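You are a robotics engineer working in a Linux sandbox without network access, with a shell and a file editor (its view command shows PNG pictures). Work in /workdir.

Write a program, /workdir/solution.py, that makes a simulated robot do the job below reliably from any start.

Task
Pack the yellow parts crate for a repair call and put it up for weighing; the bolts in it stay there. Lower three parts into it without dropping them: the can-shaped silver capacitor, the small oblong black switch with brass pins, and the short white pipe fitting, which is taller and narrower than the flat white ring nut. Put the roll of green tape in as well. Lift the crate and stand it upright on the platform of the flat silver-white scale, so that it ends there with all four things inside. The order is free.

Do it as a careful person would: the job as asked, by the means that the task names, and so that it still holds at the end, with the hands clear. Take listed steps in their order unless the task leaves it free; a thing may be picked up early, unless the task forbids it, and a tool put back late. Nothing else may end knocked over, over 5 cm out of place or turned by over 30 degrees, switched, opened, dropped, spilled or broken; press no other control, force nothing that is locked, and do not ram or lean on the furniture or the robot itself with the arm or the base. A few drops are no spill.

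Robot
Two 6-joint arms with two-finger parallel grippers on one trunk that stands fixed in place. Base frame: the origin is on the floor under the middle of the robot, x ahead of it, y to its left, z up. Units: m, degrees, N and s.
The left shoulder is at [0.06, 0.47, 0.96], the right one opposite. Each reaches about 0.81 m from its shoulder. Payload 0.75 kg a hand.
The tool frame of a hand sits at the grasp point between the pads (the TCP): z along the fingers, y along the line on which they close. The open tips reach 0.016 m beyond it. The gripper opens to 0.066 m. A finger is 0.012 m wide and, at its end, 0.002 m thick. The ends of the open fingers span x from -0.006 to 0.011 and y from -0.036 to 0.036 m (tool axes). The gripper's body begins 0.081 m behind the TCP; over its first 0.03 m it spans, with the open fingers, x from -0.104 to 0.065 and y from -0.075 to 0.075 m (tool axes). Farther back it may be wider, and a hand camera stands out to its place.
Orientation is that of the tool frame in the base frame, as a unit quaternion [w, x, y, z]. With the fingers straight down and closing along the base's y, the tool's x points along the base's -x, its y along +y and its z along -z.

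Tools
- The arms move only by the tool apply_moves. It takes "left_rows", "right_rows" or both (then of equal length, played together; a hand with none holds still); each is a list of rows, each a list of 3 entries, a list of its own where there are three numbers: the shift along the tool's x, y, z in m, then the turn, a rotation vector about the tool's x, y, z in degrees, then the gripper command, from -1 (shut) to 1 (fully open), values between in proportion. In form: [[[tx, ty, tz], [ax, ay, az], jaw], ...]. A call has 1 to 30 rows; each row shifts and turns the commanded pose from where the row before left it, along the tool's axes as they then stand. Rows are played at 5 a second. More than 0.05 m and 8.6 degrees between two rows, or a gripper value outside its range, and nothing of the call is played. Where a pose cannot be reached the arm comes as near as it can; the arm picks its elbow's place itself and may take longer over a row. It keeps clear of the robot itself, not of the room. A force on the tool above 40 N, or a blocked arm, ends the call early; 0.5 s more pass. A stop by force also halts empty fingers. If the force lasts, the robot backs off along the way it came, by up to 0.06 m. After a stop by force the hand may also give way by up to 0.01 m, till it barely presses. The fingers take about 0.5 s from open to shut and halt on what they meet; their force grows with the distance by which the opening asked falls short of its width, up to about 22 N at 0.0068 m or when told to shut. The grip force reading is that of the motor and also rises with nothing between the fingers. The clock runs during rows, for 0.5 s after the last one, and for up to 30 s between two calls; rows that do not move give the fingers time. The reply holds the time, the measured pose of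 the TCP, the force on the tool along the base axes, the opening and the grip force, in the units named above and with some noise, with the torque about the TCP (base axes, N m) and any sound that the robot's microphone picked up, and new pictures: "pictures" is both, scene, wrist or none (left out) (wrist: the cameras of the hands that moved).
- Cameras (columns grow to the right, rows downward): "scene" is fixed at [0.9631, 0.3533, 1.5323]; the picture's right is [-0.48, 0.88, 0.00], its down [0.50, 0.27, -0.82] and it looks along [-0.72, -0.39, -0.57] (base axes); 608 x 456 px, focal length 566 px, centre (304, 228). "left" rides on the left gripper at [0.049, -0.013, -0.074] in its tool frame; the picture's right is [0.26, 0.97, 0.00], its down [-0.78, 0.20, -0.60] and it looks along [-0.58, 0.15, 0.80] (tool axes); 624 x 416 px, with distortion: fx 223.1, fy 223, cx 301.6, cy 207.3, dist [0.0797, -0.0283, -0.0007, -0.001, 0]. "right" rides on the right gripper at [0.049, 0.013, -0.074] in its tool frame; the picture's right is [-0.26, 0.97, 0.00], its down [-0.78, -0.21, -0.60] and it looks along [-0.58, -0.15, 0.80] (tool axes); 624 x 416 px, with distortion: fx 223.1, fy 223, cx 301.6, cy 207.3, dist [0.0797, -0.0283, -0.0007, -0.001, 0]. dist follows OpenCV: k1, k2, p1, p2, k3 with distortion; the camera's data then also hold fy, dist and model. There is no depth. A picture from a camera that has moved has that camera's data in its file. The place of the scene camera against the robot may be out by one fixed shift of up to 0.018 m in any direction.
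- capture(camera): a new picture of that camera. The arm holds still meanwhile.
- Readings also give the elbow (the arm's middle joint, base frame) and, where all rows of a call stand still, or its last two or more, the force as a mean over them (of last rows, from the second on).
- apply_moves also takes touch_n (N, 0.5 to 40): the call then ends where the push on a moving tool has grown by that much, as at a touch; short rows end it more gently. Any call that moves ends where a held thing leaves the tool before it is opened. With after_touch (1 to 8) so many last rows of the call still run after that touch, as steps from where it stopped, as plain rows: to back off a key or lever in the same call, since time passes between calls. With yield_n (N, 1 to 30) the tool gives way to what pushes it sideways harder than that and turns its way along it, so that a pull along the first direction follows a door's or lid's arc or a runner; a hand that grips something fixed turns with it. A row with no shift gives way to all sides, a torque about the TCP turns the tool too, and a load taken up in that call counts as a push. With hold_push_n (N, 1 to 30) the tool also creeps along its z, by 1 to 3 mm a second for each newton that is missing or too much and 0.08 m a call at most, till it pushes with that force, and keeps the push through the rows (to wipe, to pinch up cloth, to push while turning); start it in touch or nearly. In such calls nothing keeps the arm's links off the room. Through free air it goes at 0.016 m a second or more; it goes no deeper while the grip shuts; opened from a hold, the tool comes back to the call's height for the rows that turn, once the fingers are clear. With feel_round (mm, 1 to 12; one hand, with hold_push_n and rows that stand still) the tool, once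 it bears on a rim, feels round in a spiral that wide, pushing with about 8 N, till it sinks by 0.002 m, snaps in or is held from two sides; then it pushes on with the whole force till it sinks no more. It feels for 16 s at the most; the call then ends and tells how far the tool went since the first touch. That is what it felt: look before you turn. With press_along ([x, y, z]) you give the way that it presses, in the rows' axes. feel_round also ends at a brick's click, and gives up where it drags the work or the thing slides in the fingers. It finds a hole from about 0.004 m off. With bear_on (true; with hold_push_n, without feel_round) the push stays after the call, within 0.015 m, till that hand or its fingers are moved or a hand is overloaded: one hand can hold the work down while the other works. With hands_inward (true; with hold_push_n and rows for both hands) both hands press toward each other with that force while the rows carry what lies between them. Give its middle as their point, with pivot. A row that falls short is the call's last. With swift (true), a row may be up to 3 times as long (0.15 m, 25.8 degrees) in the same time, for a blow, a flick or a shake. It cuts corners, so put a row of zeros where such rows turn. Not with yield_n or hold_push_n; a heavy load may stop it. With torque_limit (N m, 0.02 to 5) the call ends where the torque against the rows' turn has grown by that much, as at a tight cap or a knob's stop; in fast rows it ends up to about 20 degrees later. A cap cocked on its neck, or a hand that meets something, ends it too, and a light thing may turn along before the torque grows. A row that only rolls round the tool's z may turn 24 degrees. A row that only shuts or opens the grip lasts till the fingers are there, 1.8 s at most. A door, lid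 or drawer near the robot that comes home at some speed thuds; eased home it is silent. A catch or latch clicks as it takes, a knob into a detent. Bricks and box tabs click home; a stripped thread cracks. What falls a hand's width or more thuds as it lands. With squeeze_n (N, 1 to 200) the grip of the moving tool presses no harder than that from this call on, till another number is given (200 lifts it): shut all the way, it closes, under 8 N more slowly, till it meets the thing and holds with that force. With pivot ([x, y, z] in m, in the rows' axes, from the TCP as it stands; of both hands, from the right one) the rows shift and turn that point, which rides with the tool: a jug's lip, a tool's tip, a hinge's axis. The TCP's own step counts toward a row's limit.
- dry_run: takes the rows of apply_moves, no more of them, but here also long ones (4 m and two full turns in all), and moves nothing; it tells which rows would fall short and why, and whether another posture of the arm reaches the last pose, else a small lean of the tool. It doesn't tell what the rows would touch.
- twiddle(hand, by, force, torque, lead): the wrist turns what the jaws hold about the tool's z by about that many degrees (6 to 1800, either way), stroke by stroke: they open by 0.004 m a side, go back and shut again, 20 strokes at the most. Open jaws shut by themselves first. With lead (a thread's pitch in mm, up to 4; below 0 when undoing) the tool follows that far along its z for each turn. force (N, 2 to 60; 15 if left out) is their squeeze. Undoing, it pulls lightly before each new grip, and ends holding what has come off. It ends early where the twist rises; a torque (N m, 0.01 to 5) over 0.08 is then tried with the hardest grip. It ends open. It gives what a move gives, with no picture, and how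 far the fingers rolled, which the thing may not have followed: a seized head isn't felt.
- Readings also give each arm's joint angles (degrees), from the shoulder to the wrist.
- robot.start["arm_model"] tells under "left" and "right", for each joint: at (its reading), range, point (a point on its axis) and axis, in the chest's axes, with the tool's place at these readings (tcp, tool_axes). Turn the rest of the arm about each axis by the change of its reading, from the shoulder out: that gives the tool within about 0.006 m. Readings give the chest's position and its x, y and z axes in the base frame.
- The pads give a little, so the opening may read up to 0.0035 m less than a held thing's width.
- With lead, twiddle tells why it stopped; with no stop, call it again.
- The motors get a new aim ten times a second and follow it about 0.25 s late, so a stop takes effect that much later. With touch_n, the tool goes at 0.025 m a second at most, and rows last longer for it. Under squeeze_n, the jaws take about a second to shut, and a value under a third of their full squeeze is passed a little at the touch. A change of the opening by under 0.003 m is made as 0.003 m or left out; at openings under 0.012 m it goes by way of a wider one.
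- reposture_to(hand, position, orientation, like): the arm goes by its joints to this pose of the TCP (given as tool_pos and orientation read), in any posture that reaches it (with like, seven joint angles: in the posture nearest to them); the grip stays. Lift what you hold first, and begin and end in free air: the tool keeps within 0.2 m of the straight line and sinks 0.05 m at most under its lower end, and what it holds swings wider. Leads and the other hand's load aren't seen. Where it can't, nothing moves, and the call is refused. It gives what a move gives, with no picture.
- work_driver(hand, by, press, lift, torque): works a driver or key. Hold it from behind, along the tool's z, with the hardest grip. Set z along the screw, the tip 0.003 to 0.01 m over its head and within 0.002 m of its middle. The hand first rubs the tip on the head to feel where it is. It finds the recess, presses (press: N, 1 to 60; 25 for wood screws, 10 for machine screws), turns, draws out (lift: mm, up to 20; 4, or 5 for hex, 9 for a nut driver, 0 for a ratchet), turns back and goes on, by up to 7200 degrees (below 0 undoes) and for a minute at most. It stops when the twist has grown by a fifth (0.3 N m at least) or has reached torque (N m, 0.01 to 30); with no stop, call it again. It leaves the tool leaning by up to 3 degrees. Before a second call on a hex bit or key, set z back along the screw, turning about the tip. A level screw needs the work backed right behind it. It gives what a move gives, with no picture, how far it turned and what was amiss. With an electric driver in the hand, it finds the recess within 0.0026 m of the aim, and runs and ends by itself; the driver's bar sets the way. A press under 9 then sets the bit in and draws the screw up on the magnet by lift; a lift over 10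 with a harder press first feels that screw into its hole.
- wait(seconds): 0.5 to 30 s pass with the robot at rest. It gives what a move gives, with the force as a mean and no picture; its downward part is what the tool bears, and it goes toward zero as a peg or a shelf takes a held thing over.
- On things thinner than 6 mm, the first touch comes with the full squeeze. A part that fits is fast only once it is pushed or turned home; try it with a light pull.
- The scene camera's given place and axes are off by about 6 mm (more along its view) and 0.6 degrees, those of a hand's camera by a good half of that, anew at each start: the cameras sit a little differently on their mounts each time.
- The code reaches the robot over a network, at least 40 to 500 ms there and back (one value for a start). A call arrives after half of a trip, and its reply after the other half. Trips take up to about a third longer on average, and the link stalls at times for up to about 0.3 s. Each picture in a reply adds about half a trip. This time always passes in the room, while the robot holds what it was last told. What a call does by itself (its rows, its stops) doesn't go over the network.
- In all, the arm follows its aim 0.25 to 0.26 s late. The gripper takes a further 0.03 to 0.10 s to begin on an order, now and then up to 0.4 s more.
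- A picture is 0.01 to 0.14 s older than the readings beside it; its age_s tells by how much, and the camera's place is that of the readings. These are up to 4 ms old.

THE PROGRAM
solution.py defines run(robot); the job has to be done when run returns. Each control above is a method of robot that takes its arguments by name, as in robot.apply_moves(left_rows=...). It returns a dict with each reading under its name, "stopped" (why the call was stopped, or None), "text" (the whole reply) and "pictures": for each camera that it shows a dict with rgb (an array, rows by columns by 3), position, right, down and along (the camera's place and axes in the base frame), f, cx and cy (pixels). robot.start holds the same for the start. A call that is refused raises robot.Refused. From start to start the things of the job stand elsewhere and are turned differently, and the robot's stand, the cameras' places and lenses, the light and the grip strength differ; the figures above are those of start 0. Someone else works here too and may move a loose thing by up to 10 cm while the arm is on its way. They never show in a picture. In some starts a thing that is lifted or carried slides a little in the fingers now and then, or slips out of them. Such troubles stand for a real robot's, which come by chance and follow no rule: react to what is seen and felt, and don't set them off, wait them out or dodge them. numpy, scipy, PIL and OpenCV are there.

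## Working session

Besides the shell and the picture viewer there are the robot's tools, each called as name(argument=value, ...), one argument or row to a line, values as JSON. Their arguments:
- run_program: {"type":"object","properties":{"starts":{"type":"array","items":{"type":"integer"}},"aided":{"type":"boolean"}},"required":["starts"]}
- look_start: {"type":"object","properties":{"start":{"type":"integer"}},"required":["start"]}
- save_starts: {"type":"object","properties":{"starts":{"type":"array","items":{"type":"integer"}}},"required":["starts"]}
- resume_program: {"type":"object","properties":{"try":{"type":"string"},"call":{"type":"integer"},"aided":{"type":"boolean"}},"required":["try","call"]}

Start 0 reads:
t: 0.0
left_tool_pos: [0.2673, 0.1142, 1.1721]
left_orientation: [-0.003, 0.0, 1.0, 0.004]
left_contact_force: [0.3, -0.6, 1.7]
left_wrist_torque: [0.05, 0.02, -0.03]
left_finger_gap: 0.066
left_gripper_force: 0.2
left_joint angles: [59.8, 18.5, 0.0, 42.3, 0.0, 119.8, 59.7]
left_elbow: [0.136, 0.339, 1.225]
right_tool_pos: [0.2544, -0.1397, 1.1723]
right_orientation: [-0.002, 0.0, 1.0, -0.004]
right_contact_force: [-0.2, -0.3, 0.2]
right_wrist_torque: [-0.06, 0.05, 0.0]
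right_finger_gap: 0.066
right_gripper_force: 0.0
right_joint angles: [59.5, 10.6, 0.0, 54.1, 0.0, 115.8, 59.5]
right_elbow: [0.1182, -0.372, 1.2438]
chest position: [0.0001, 0.0, 0.96]
chest axes: [[1.0, -0.0002, 0.0], [0.0002, 1.0, 0.0], [0.0, 0.0, 1.0]]
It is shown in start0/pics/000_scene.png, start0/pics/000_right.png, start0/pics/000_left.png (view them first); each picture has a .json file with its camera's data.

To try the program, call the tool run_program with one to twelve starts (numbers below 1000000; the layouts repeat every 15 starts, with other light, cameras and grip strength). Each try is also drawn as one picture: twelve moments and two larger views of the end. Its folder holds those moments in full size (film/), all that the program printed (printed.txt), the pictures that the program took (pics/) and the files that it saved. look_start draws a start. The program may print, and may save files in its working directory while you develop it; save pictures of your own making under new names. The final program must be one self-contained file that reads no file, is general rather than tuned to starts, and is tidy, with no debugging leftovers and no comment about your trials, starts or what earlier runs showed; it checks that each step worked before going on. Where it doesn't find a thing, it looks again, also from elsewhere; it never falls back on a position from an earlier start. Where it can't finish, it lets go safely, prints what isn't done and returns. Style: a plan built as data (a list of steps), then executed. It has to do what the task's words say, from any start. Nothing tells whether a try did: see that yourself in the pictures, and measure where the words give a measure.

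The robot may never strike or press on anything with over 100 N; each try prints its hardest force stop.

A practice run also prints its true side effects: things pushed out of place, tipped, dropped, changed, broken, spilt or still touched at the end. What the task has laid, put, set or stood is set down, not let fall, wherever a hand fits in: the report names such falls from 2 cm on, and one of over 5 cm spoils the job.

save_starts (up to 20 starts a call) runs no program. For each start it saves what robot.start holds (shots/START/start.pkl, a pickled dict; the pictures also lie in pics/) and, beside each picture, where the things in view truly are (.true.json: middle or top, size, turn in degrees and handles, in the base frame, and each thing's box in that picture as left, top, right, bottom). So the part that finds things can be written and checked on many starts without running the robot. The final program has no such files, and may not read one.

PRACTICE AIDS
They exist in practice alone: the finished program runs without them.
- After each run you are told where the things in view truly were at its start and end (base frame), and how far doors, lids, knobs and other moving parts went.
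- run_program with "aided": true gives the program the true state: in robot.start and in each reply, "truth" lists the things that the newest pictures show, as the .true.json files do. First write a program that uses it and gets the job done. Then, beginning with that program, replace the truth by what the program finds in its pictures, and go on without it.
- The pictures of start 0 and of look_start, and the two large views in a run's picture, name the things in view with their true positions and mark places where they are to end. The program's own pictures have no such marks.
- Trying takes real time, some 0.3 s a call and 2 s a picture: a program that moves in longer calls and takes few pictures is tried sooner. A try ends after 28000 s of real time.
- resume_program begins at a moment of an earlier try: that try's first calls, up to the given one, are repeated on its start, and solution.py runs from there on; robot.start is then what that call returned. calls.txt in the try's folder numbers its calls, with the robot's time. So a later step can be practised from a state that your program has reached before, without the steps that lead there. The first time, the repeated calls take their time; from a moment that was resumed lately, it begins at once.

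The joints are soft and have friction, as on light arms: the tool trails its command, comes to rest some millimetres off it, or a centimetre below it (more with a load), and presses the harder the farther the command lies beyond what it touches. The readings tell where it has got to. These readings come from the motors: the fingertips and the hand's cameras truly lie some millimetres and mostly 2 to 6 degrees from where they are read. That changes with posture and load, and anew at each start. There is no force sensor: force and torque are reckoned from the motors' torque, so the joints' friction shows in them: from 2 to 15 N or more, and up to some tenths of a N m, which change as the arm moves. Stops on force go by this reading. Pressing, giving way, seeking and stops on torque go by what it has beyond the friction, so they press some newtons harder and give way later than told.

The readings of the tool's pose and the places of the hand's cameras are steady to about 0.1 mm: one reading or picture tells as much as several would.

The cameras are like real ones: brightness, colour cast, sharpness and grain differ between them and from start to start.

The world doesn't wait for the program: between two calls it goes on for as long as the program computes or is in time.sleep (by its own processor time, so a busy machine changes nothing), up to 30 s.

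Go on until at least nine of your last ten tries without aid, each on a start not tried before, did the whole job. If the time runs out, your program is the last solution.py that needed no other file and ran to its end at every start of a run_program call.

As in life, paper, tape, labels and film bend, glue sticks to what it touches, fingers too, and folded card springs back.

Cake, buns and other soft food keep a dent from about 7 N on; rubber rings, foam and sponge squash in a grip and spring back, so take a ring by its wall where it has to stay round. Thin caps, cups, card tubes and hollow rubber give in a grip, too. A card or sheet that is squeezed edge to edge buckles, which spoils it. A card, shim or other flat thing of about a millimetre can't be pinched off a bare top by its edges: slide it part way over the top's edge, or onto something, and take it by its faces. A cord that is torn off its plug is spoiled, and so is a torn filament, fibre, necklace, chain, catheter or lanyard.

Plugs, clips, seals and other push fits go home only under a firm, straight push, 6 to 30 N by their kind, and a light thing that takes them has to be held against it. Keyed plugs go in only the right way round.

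```bash
cd /workdir; ls -laR . | head -50; cat start0/pics/*.json; nproc; free -g; python3 -c "import cv2, scipy, numpy; print(cv2.__version__, scipy.__version__, numpy.__version__)"
```

```text
.:
total 16
drwxr-xr-x  4 agent agent 4096 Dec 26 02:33 .
drwxr-xr-x 22 root  root  4096 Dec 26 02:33 ..
drwxr-xr-x  2 agent agent 4096 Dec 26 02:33 pics
drwxr-xr-x  3 agent agent 4096 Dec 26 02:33 start0

./pics:
total 8
drwxr-xr-x 2 agent agent 4096 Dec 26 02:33 .
drwxr-xr-x 4 agent agent 4096 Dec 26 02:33 ..

./start0:
total 12
drwxr-xr-x 3 agent agent 4096 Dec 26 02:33 .
drwxr-xr-x 4 agent agent 4096 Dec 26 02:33 ..
drwxr-xr-x 2 agent agent 4096 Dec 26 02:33 pics

./start0/pics:
total 1128
drwxr-xr-x 2 agent agent   4096 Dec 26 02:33 .
drwxr-xr-x 3 agent agent   4096 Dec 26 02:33 ..
-rw-r--r-- 1 agent agent    273 Jan  1  1970 000_left.json
-rw-r--r-- 1 agent agent 367351 Jan  1  1970 000_left.png
-rw-r--r-- 1 agent agent    278 Jan  1  1970 000_right.json
-rw-r--r-- 1 agent agent 378777 Jan  1  1970 000_right.png
-rw-r--r-- 1 agent agent    197 Jan  1  1970 000_scene.json
-rw-r--r-- 1 agent agent 382240 Jan  1  1970 000_scene.png
{"position": [0.22, 0.1003, 1.2457], "right": [-0.256, 0.9667, 0.0106], "down": [0.7777, 0.1994, 0.5962], "along": [0.5742, 0.1609, -0.8028], "f": 223.1, "cx": 301.6, "cy": 207.3, "fy": 223.0, "dist": [0.0797, -0.0283, -0.0007, -0.001, 0], "model": "radial", "age_s": 0.03}{"position": [0.2056, -0.1265, 1.2465], "right": [0.2562, 0.9666, -0.008], "down": [0.7775, -0.2012, 0.5958], "along": [0.5743, -0.1588, -0.8031], "f": 223.1, "cx": 301.6, "cy": 207.3, "fy": 223.0, "dist": [0.0797, -0.0283, -0.0007, -0.001, 0], "model": "radial", "age_s": 0.02}{"position": [0.9631, 0.3533, 1.5323], "right": [-0.4796, 0.8775, 0.0], "down": [0.4986, 0.2726, -0.8228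], "along": [-0.722, -0.3947, -0.5683], "f": 565.9, "cx": 304.0, "cy": 228.0, "age_s": 0.097}2
               total        used        free      shared  buff/cache   available
Mem:               3           0           3           0           0           3
Swap:              0           0           0
4.12.0 1.16.1 2.3.5
```

View /workdir/start0/pics/000_scene.png

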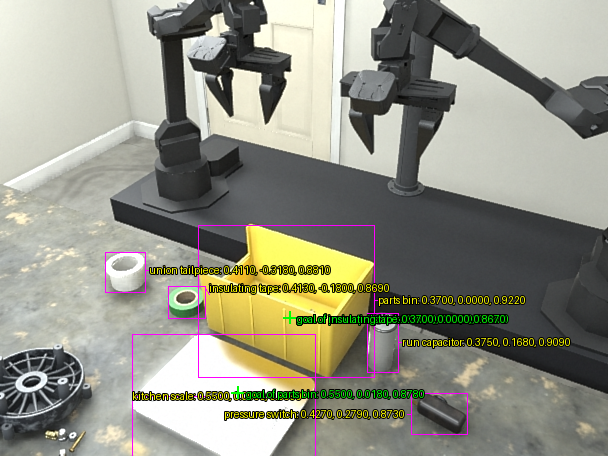

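View /workdir/start0/pics/000_right.png

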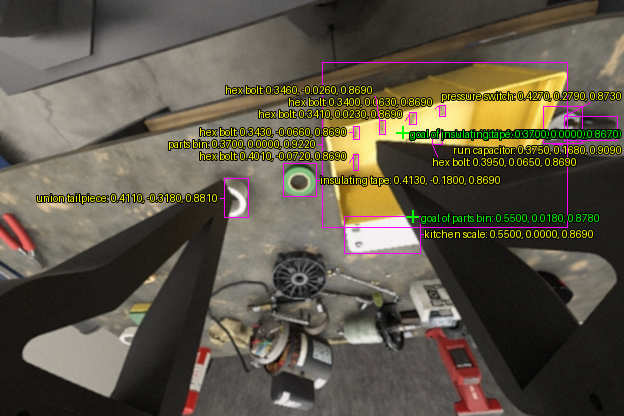

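View /workdir/start0/pics/000_left.png

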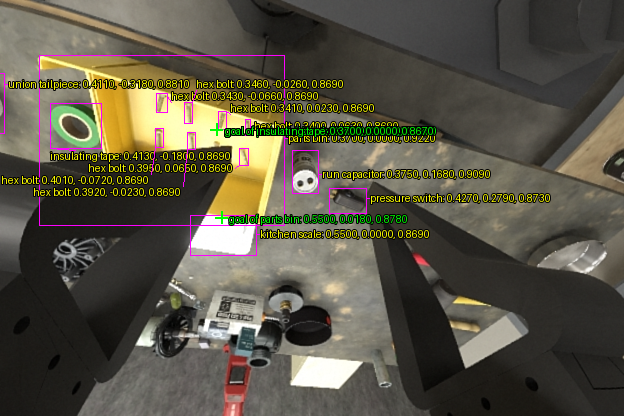

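save_starts(
  starts=[0,1,2,3,4,5,6,7,8,9,10,11,12,13,14,15,16,17,18,19],
)

```text
shots/0: start.pkl, pics/000_scene.true.json, pics/000_right.true.json, pics/000_left.true.json
shots/1: start.pkl, pics/000_scene.true.json, pics/000_right.true.json, pics/000_left.true.json
shots/2: start.pkl, pics/000_scene.true.json, pics/000_right.true.json, pics/000_left.true.json
shots/3: start.pkl, pics/000_scene.true.json, pics/000_right.true.json, pics/000_left.true.json
shots/4: start.pkl, pics/000_scene.true.json, pics/000_right.true.json, pics/000_left.true.json
shots/5: start.pkl, pics/000_scene.true.json, pics/000_right.true.json, pics/000_left.true.json
shots/6: start.pkl, pics/000_scene.true.json, pics/000_right.true.json, pics/000_left.true.json
shots/7: start.pkl, pics/000_scene.true.json, pics/000_right.true.json, pics/000_left.true.json
shots/8: start.pkl, pics/000_scene.true.json, pics/000_right.true.json, pics/000_left.true.json
shots/9: start.pkl, pics/000_scene.true.json, pics/000_right.true.json, pics/000_left.true.json
shots/10: start.pkl, pics/000_scene.true.json, pics/000_right.true.json, pics/000_left.true.json
shots/11: start.pkl, pics/000_scene.true.json, pics/000_right.true.json, pics/000_left.true.json
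shots/12: start.pkl, pics/000_scene.true.json, pics/000_right.true.json, pics/000_left.true.json
shots/13: start.pkl, pics/000_scene.true.json, pics/000_right.true.json, pics/000_left.true.json
shots/14: start.pkl, pics/000_scene.true.json, pics/000_right.true.json, pics/000_left.true.json
shots/15: start.pkl, pics/000_scene.true.json, pics/000_right.true.json, pics/000_left.true.json
shots/16: start.pkl, pics/000_scene.true.json, pics/000_right.true.json, pics/000_left.true.json
shots/17: start.pkl, pics/000_scene.true.json, pics/000_right.true.json, pics/000_left.true.json
shots/18: start.pkl, pics/000_scene.true.json, pics/000_right.true.json, pics/000_left.true.json
shots/19: start.pkl, pics/000_scene.true.json, pics/000_right.true.json, pics/000_left.true.json
```

```bash
cd /workdir; ls -R shots/0; cat shots/0/pics/000_scene.true.json; echo; cat shots/0/pics/000_right.true.json; echo; python3 -c "
import pickle,pprint
s=pickle.load(open('shots/0/start.pkl','rb'))
for k,v in s.items():
    if k=='pictures':
        for c,p in v.items():
            print(c,{a:(b if a!='rgb' else b.shape) for a,b in p.items()})
    else: print(k, repr(v))
"; pip list 2>/dev/null
```

```text
shots/0:
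pics
start.pkl

shots/0/pics:
000_left.json
000_left.png
000_left.true.json
000_right.json
000_right.png
000_right.true.json
000_scene.json
000_scene.png
000_scene.true.json
{"time_s": 0.0, "things": [{"name": "run capacitor", "centre": [0.375, 0.168, 0.909], "size": [0.039, 0.039, 0.099], "yaw": -57.0, "tilt": 0, "foot_top_z": [0.86, 0.959], "box": [367, 313, 398, 372]}, {"name": "parts bin", "centre": [0.37, 0.0, 0.922], "size": [0.15, 0.235, 0.125], "yaw": 0.0, "tilt": 0, "foot_top_z": [0.86, 0.985], "handles": [[0.37, -0.115, 0.925]], "box": [198, 225, 374, 377]}, {"name": "pressure switch", "centre": [0.427, 0.279, 0.873], "size": [0.077, 0.034, 0.026], "yaw": -99.0, "tilt": 0, "foot_top_z": [0.86, 0.885], "box": [411, 393, 467, 434]}, {"name": "union tailpiece", "centre": [0.411, -0.318, 0.881], "size": [0.068, 0.068, 0.042], "yaw": 115.0, "tilt": 0, "foot_top_z": [0.86, 0.902], "box": [105, 252, 145, 292]}, {"name": "insulating tape", "centre": [0.413, -0.18, 0.869], "size": [0.062, 0.062, 0.019], "yaw": -8.0, "tilt": 0, "foot_top_z": [0.86, 0.879], "box": [168, 286, 205, 318]}, {"name": "kitchen scale pan", "top": [0.55, 0.018, 0.878], "size": [0.146, 0.14], "yaw": 0.0}, {"name": "hex bolt", "centre": [0.34, 0.063, 0.869], "size": [0.03, 0.011, 0.009], "yaw": 13.0, "tilt": 0, "foot_top_z": [0.864, 0.873]}, {"name": "hex bolt", "centre": [0.343, -0.066, 0.869], "size": [0.03, 0.011, 0.009], "yaw": -18.0, "tilt": 0, "foot_top_z": [0.864, 0.873]}, {"name": "hex bolt", "centre": [0.341, 0.023, 0.869], "size": [0.03, 0.011, 0.009], "yaw": -10.0, "tilt": 0, "foot_top_z": [0.864, 0.873]}, {"name": "hex bolt", "centre": [0.395, 0.065, 0.869], "size": [0.03, 0.011, 0.009], "yaw": 24.0, "tilt": 0, "foot_top_z": [0.864, 0.873]}, {"name": "hex bolt", "centre": [0.346, -0.026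, 0.869], "size": [0.03, 0.011, 0.009], "yaw": 2.0, "tilt": 0, "foot_top_z": [0.864, 0.873]}, {"name": "hex bolt", "centre": [0.401, -0.072, 0.869], "size": [0.03, 0.011, 0.009], "yaw": -4.0, "tilt": 0, "foot_top_z": [0.864, 0.873]}, {"name": "hex bolt", "centre": [0.392, -0.023, 0.869], "size": [0.03, 0.011, 0.009], "yaw": 2.0, "tilt": 0, "foot_top_z": [0.864, 0.873]}, {"name": "kitchen scale", "centre": [0.55, 0.0, 0.869], "size": [0.17, 0.22, 0.018], "yaw": 0.0, "tilt": 0, "foot_top_z": [0.86, 0.878], "box": [132, 334, 315, 456]}]}
{"time_s": 0.0, "things": [{"name": "run capacitor", "centre": [0.375, 0.168, 0.909], "size": [0.039, 0.039, 0.099], "yaw": -57.0, "tilt": 0, "foot_top_z": [0.86, 0.959], "box": [543, 106, 582, 143]}, {"name": "parts bin", "centre": [0.37, 0.0, 0.922], "size": [0.15, 0.235, 0.125], "yaw": 0.0, "tilt": 0, "foot_top_z": [0.86, 0.985], "handles": [[0.37, -0.115, 0.925]], "box": [322, 62, 567, 227]}, {"name": "pressure switch", "centre": [0.427, 0.279, 0.873], "size": [0.077, 0.034, 0.026], "yaw": -99.0, "tilt": 0, "foot_top_z": [0.86, 0.885], "box": [564, 116, 617, 140]}, {"name": "union tailpiece", "centre": [0.411, -0.318, 0.881], "size": [0.068, 0.068, 0.042], "yaw": 115.0, "tilt": 0, "foot_top_z": [0.86, 0.902], "box": [224, 178, 248, 217]}, {"name": "insulating tape", "centre": [0.413, -0.18, 0.869], "size": [0.062, 0.062, 0.019], "yaw": -8.0, "tilt": 0, "foot_top_z": [0.86, 0.879], "box": [283, 163, 316, 196]}, {"name": "kitchen scale pan", "top": [0.55, 0.018, 0.878], "size": [0.146, 0.14], "yaw": 0.0}, {"name": "hex bolt", "centre": [0.34, 0.063, 0.869], "size": [0.03, 0.011, 0.009], "yaw": 13.0, "tilt": 0, "foot_top_z": [0.864, 0.873], "box": [439, 105, 445, 116]}, {"name": "hex bolt", "centre": [0.343, -0.066, 0.869], "size": [0.03,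 0.011, 0.009], "yaw": -18.0, "tilt": 0, "foot_top_z": [0.864, 0.873], "box": [353, 126, 359, 139]}, {"name": "hex bolt", "centre": [0.341, 0.023, 0.869], "size": [0.03, 0.011, 0.009], "yaw": -10.0, "tilt": 0, "foot_top_z": [0.864, 0.873], "box": [409, 112, 416, 124]}, {"name": "hex bolt", "centre": [0.395, 0.065, 0.869], "size": [0.03, 0.011, 0.009], "yaw": 24.0, "tilt": 0, "foot_top_z": [0.864, 0.873], "box": [432, 131, 442, 144]}, {"name": "hex bolt", "centre": [0.346, -0.026, 0.869], "size": [0.03, 0.011, 0.009], "yaw": 2.0, "tilt": 0, "foot_top_z": [0.864, 0.873], "box": [379, 120, 385, 134]}, {"name": "hex bolt", "centre": [0.401, -0.072, 0.869], "size": [0.03, 0.011, 0.009], "yaw": -4.0, "tilt": 0, "foot_top_z": [0.864, 0.873], "box": [353, 154, 358, 170]}, {"name": "hex bolt", "centre": [0.392, -0.023, 0.869], "size": [0.03, 0.011, 0.009], "yaw": 2.0, "tilt": 0, "foot_top_z": [0.864, 0.873]}, {"name": "kitchen scale", "centre": [0.55, 0.0, 0.869], "size": [0.17, 0.22, 0.018], "yaw": 0.0, "tilt": 0, "foot_top_z": [0.86, 0.878], "box": [344, 216, 420, 253]}]}
stopped None
text 't: 0.0\nleft_tool_pos: [0.2673, 0.1142, 1.1721]\nleft_orientation: [-0.003, 0.0, 1.0, 0.004]\nleft_contact_force: [0.3, -0.6, 1.7]\nleft_wrist_torque: [0.05, 0.02, -0.03]\nleft_finger_gap: 0.066\nleft_gripper_force: 0.2\nleft_joint angles: [59.8, 18.5, 0.0, 42.3, 0.0, 119.8, 59.7]\nleft_elbow: [0.136, 0.339, 1.225]\nright_tool_pos: [0.2544, -0.1397, 1.1723]\nright_orientation: [-0.002, 0.0, 1.0, -0.004]\nright_contact_force: [-0.2, -0.3, 0.2]\nright_wrist_torque: [-0.06, 0.05, 0.0]\nright_finger_gap: 0.066\nright_gripper_force: 0.0\nright_joint angles: [59.5, 10.6, 0.0, 54.1, 0.0, 115.8, 59.5]\nright_elbow: [0.1182, -0.372, 1.2438]\nchest position: [0.0001, 0.0, 0.96]\nchest axes: [[1.0, -0.0002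, 0.0], [0.0002, 1.0, 0.0], [0.0, 0.0, 1.0]]'
t 0.0
left_tool_pos [0.2673, 0.1142, 1.1721]
left_orientation [-0.003, 0.0, 1.0, 0.004]
left_contact_force [0.3, -0.6, 1.7]
left_wrist_torque [0.05, 0.02, -0.03]
left_finger_gap 0.066
left_gripper_force 0.2
left_joint angles [59.8, 18.5, 0.0, 42.3, 0.0, 119.8, 59.7]
left_elbow [0.136, 0.339, 1.225]
right_tool_pos [0.2544, -0.1397, 1.1723]
right_orientation [-0.002, 0.0, 1.0, -0.004]
right_contact_force [-0.2, -0.3, 0.2]
right_wrist_torque [-0.06, 0.05, 0.0]
right_finger_gap 0.066
right_gripper_force 0.0
right_joint angles [59.5, 10.6, 0.0, 54.1, 0.0, 115.8, 59.5]
right_elbow [0.1182, -0.372, 1.2438]
chest position [0.0001, 0.0, 0.96]
chest axes [[1.0, -0.0002, 0.0], [0.0002, 1.0, 0.0], [0.0, 0.0, 1.0]]
scene {'position': array([0.9631, 0.3533, 1.5323]), 'right': array([-0.4796,  0.8775,  0.    ]), 'down': array([ 0.4986,  0.2726, -0.8228]), 'along': array([-0.722 , -0.3947, -0.5683]), 'f': 565.9, 'cx': 304.0, 'cy': 228.0, 'age_s': 0.097, 'rgb': (456, 608, 3)}
right {'position': array([ 0.2056, -0.1265,  1.2465]), 'right': array([ 0.2562,  0.9666, -0.008 ]), 'down': array([ 0.7775, -0.2012,  0.5958]), 'along': array([ 0.5743, -0.1588, -0.8031]), 'f': 223.1, 'cx': 301.6, 'cy': 207.3, 'fy': 223.0, 'dist': array([ 0.0797, -0.0283, -0.0007, -0.001 ,  0.    ]), 'model': 'radial', 'age_s': 0.02, 'rgb': (416, 624, 3)}
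left {'position': array([0.22  , 0.1003, 1.2457]), 'right': array([-0.256 ,  0.9667,  0.0106]), 'down': array([0.7777, 0.1994, 0.5962]), 'along': array([ 0.5742,  0.1609, -0.8028]), 'f': 223.1, 'cx': 301.6, 'cy': 207.3, 'fy': 223.0, 'dist': array([ 0.0797, -0.0283, -0.0007, -0.001 ,  0.    ]), 'model': 'radial', 'age_s': 0.03, 'rgb': (416, 624, 3)}
arm_model {'left': {'at': [59.8, 18.54, 0.0, 42.27, -0.02, 119.81, 59.75], 'range': [[-175.0, 175.0], [-104.0, 70.0], [0.0, 0.0], [2.0, 178.0], [-175.0, 175.0], [-105.0, 126.0], [-175.0, 175.0]], 'point': [[0.06, 0.47, -0.0481], [0.06, 0.47, 0.0], [0.06, 0.47, 0.0], [0.1364, 0.3388, 0.2655], [0.2242, 0.1879, 0.363], [0.2681, 0.1124, 0.4118], [0.2676, 0.1134, 0.3071]], 'axis': [[0.0, 0.0, -1.0], [0.8642, 0.5031, 0.0], [0.0, 0.0, 0.0], [0.8642, 0.5031, 0.0], [-0.4392, 0.7545, -0.4877], [0.8642, 0.5032, 0.0003], [0.0052, -0.0094, 0.9999]], 'slides': [False, False, False, False, False, False, False], 'tcp': [0.2672, 0.1143, 0.2121], 'tool_axes': [[-1.0, -0.0001, 0.0044], [0.0, 1.0, 0.0094], [-0.0044, 0.0094, -0.9999]]}, 'right': {'at': [59.53, 10.62, 0.0, 54.11, 0.01, 115.8, 59.49], 'range': [[-175.0, 175.0], [-104.0, 70.0], [0.0, 0.0], [2.0, 178.0], [-175.0, 175.0], [-105.0, 126.0], [-175.0, 175.0]], 'point': [[0.06, -0.47, -0.048], [0.06, -0.47, 0.0], [0.06, -0.47, 0.0], [0.1177, -0.3719, 0.2839], [0.2094, -0.216, 0.3693], [0.2553, -0.1381, 0.4119], [0.2548, -0.1389, 0.3072]], 'axis': [[0.0, 0.0, 1.0], [-0.8619, 0.5071, 0.0], [0.0, 0.0, 0.0], [-0.8619, 0.5071, 0.0], [0.4586, 0.7794, 0.4269], [-0.8619, 0.507, 0.0001], [-0.0048, -0.008, -1.0]], 'slides': [False, False, False, False, False, False, False], 'tcp': [0.2544, -0.1397, 0.2122], 'tool_axes': [[-1.0, 0.0001, 0.004], [0.0, 1.0, -0.008], [-0.004, -0.008, -1.0]]}}
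```

```bash
cd /workdir; mkdir -p dev; cat > dev/sheet.py <<'E'
import pickle,sys,cv2,numpy as np
def sheet(ims,cols,scale=1):
    ims=[cv2.resize(i,None,fx=scale,fy=scale,interpolation=cv2.INTER_AREA if scale<1 else cv2.INTER_CUBIC) for i in ims]
    h=max(i.shape[0] for i in ims);w=max(i.shape[1] for i in ims)
    rows=(len(ims)+cols-1)//cols
    out=np.zeros((rows*h,cols*w,3),np.uint8)
    for k,i in enumerate(ims):
        out[k//cols*h:k//cols*h+i.shape[0],k%cols*w:k%cols*w+i.shape[1]]=i
    return out
def save(p,im): cv2.imwrite(p,im[...,::-1])
def load(s): return pickle.load(open(f'/workdir/shots/{s}/start.pkl','rb'))
E
cd dev; python3 -c "
from sheet import *
for a in (0,1):
    ims=[]
    for s in range(a*9,a*9+9):
        i=load(s)['pictures']['scene']['rgb'].copy(); cv2.putText(i,str(s),(5,25),0,0.9,(255,0,0),2); ims.append(i)
    save(f'sc{a}.png',sheet(ims,3))
import json,glob
for s in range(20):
    seen={}
    for f in glob.glob(f'../shots/{s}/pics/*.true.json'):
        for t in json.load(open(f))['things']:
            if t['name']!='hex bolt': seen[t['name']]=t
    st=load(s)
    print(s, st['pictures']['scene']['position'], st['left_tool_pos'], st['right_tool_pos'], st['chest position'])
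    for n,t in sorted(seen.items()): print('   ',n,t.get('centre',t.get('top')),t['size'],t['yaw'],t.get('tilt'),t.get('foot_top_z'),t.get('handles',''))
"
```

```text
0 [0.9631 0.3533 1.5323] [0.2673, 0.1142, 1.1721] [0.2544, -0.1397, 1.1723] [0.0001, 0.0, 0.96]
    insulating tape [0.413, -0.18, 0.869] [0.062, 0.062, 0.019] -8.0 0 [0.86, 0.879] 
    kitchen scale [0.55, 0.0, 0.869] [0.17, 0.22, 0.018] 0.0 0 [0.86, 0.878] 
    kitchen scale pan [0.55, 0.018, 0.878] [0.146, 0.14] 0.0 None None 
    parts bin [0.37, 0.0, 0.922] [0.15, 0.235, 0.125] 0.0 0 [0.86, 0.985] [[0.37, -0.115, 0.925]]
    pressure switch [0.427, 0.279, 0.873] [0.077, 0.034, 0.026] -99.0 0 [0.86, 0.885] 
    run capacitor [0.375, 0.168, 0.909] [0.039, 0.039, 0.099] -57.0 0 [0.86, 0.959] 
    union tailpiece [0.411, -0.318, 0.881] [0.068, 0.068, 0.042] 115.0 0 [0.86, 0.902] 
1 [ 0.8447 -0.6363  1.5588] [0.3001, 0.4706, 1.1692] [0.2828, -0.2133, 1.1721] [0.0, -0.0, 0.9599]
    insulating tape [0.337, -0.36, 0.869] [0.062, 0.062, 0.019] -178.0 0 [0.86, 0.879] 
    kitchen scale [0.55, -0.05, 0.869] [0.17, 0.22, 0.018] 0.0 0 [0.86, 0.878] 
    kitchen scale pan [0.55, -0.032, 0.878] [0.146, 0.14] 0.0 None None 
    long nut driver [0.548, 0.437, 0.871] [0.166, 0.026, 0.022] -90.0 0 [0.86, 0.882] 
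    parts bin [0.352, -0.032, 0.922] [0.15, 0.235, 0.125] -4.0 0 [0.86, 0.985] [[0.344, -0.146, 0.925]]
    pressure switch [0.492, 0.162, 0.873] [0.077, 0.034, 0.026] 111.0 0 [0.86, 0.885] 
    run capacitor [0.415, 0.216, 0.909] [0.039, 0.039, 0.099] -41.0 0 [0.86, 0.959] 
    union tailpiece [0.472, -0.382, 0.881] [0.068, 0.068, 0.042] 125.0 0 [0.86, 0.902] 
2 [ 1.1592 -0.4935  1.8858] [0.2726, 0.0995, 1.1718] [0.2538, -0.1408, 1.172] [-0.0001, 0.0001, 0.9601]
    insulating tape [0.37, -0.243, 0.869] [0.062, 0.062, 0.019] 28.0 0 [0.86, 0.879] 
    kitchen scale [0.55, -0.05, 0.869] [0.17, 0.22, 0.018] 0.0 0 [0.86, 0.878] 
    kitchen scale pan [0.55, -0.032, 0.878] [0.146, 0.14] 0.0 None None 
    parts bin [0.354, -0.056, 0.922] [0.15, 0.235, 0.125] -13.0 0 [0.86, 0.985] [[0.329, -0.168, 0.925]]
    pressure switch [0.45, 0.254, 0.873] [0.077, 0.034, 0.026] 36.0 0 [0.86, 0.885] 
    run capacitor [0.379, 0.166, 0.909] [0.039, 0.039, 0.099] 30.0 0 [0.86, 0.959] 
    union tailpiece [0.421, -0.388, 0.881] [0.068, 0.068, 0.042] -52.0 0 [0.86, 0.902] 
3 [0.9128 0.488  1.6754] [0.3006, 0.4702, 1.1709] [0.2625, -0.1248, 1.1717] [0.0001, -0.0001, 0.96]
    insulating tape [0.355, -0.351, 0.869] [0.062, 0.062, 0.019] -2.0 0 [0.86, 0.879] 
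    kitchen scale [0.55, -0.05, 0.869] [0.17, 0.22, 0.018] 0.0 0 [0.86, 0.878] 
    kitchen scale pan [0.55, -0.032, 0.878] [0.146, 0.14] 0.0 None None 
    long nut driver [0.548, 0.437, 0.871] [0.166, 0.026, 0.022] -90.0 0 [0.86, 0.882] 
    parts bin [0.37, -0.05, 0.922] [0.15, 0.235, 0.125] 0.0 0 [0.86, 0.985] [[0.37, -0.165, 0.925]]
    pressure switch [0.477, 0.253, 0.873] [0.077, 0.034, 0.026] 149.0 0 [0.86, 0.885] 
    run capacitor [0.36, 0.114, 0.909] [0.039, 0.039, 0.099] -131.0 0 [0.86, 0.959] 
    union tailpiece [0.511, -0.322, 0.881] [0.068, 0.068, 0.042] -20.0 0 [0.86, 0.902] 
4 [ 0.957  -0.3919  1.5698] [0.3006, 0.4696, 1.171] [0.2844, -0.2115, 1.1723] [0.0, -0.0, 0.9601]
    insulating tape [0.292, -0.289, 0.869] [0.062, 0.062, 0.019] -70.0 0 [0.86, 0.879] 
    kitchen scale [0.5, -0.05, 0.869] [0.17, 0.22, 0.018] 0.0 0 [0.86, 0.878] 
    kitchen scale pan [0.5, -0.032, 0.878] [0.146, 0.14] 0.0 None None 
    long nut driver [0.498, 0.437, 0.871] [0.166, 0.026, 0.022] -90.0 0 [0.86, 0.882] 
    parts bin [0.32, -0.05, 0.922] [0.15, 0.235, 0.125] 0.0 0 [0.86, 0.985] [[0.32, -0.165, 0.925]]
    pressure switch [0.426, 0.161, 0.873] [0.077, 0.034, 0.026] -151.0 0 [0.86, 0.885] 
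    run capacitor [0.278, 0.246, 0.909] [0.039, 0.039, 0.099] 154.0 0 [0.86, 0.959] 
    union tailpiece [0.395, -0.343, 0.881] [0.068, 0.068, 0.042] -66.0 0 [0.86, 0.902] 
5 [0.4532 0.5927 1.8149] [0.3005, 0.4696, 1.1677] [0.2926, -0.2005, 1.1723] [0.0002, -0.0, 0.9598]
    insulating tape [0.311, -0.398, 0.869] [0.062, 0.062, 0.019] 48.0 0 [0.86, 0.879] 
    kitchen scale [0.55, -0.1, 0.869] [0.17, 0.22, 0.018] 0.0 0 [0.86, 0.878] 
    kitchen scale pan [0.55, -0.082, 0.878] [0.146, 0.14] 0.0 None None 
    long nut driver [0.548, 0.387, 0.871] [0.166, 0.026, 0.022] -90.0 0 [0.86, 0.882] 
    parts bin [0.37, -0.1, 0.922] [0.15, 0.235, 0.125] 0.0 0 [0.86, 0.985] [[0.37, -0.214, 0.925]]
    pressure switch [0.534, 0.169, 0.873] [0.077, 0.034, 0.026] 12.0 0 [0.86, 0.885] 
    run capacitor [0.402, 0.085, 0.909] [0.039, 0.039, 0.099] 65.0 0 [0.86, 0.959] 
    union tailpiece [0.427, -0.294, 0.881] [0.068, 0.068, 0.042] -42.0 0 [0.86, 0.902] 
6 [ 0.9209 -0.3025  1.5718] [0.2682, 0.1127, 1.1714] [0.3053, -0.1801, 1.1717] [0.0001, 0.0001, 0.9601]
    insulating tape [0.31, -0.271, 0.869] [0.062, 0.062, 0.019] 75.0 0 [0.86, 0.879] 
    kitchen scale [0.5, -0.05, 0.869] [0.17, 0.22, 0.018] 0.0 0 [0.86, 0.878] 
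    kitchen scale pan [0.5, -0.032, 0.878] [0.146, 0.14] 0.0 None None Traceback (most recent call last):
  File "<string>", line 16, in <module>
    for n,t in sorted(seen.items()): print('   ',n,t.get('centre',t.get('top')),t['size'],t['yaw'],t.get('tilt'),t.get('foot_top_z'),t.get('handles',''))
                                                                                ~^^^^^^^^
KeyError: 'size'
```

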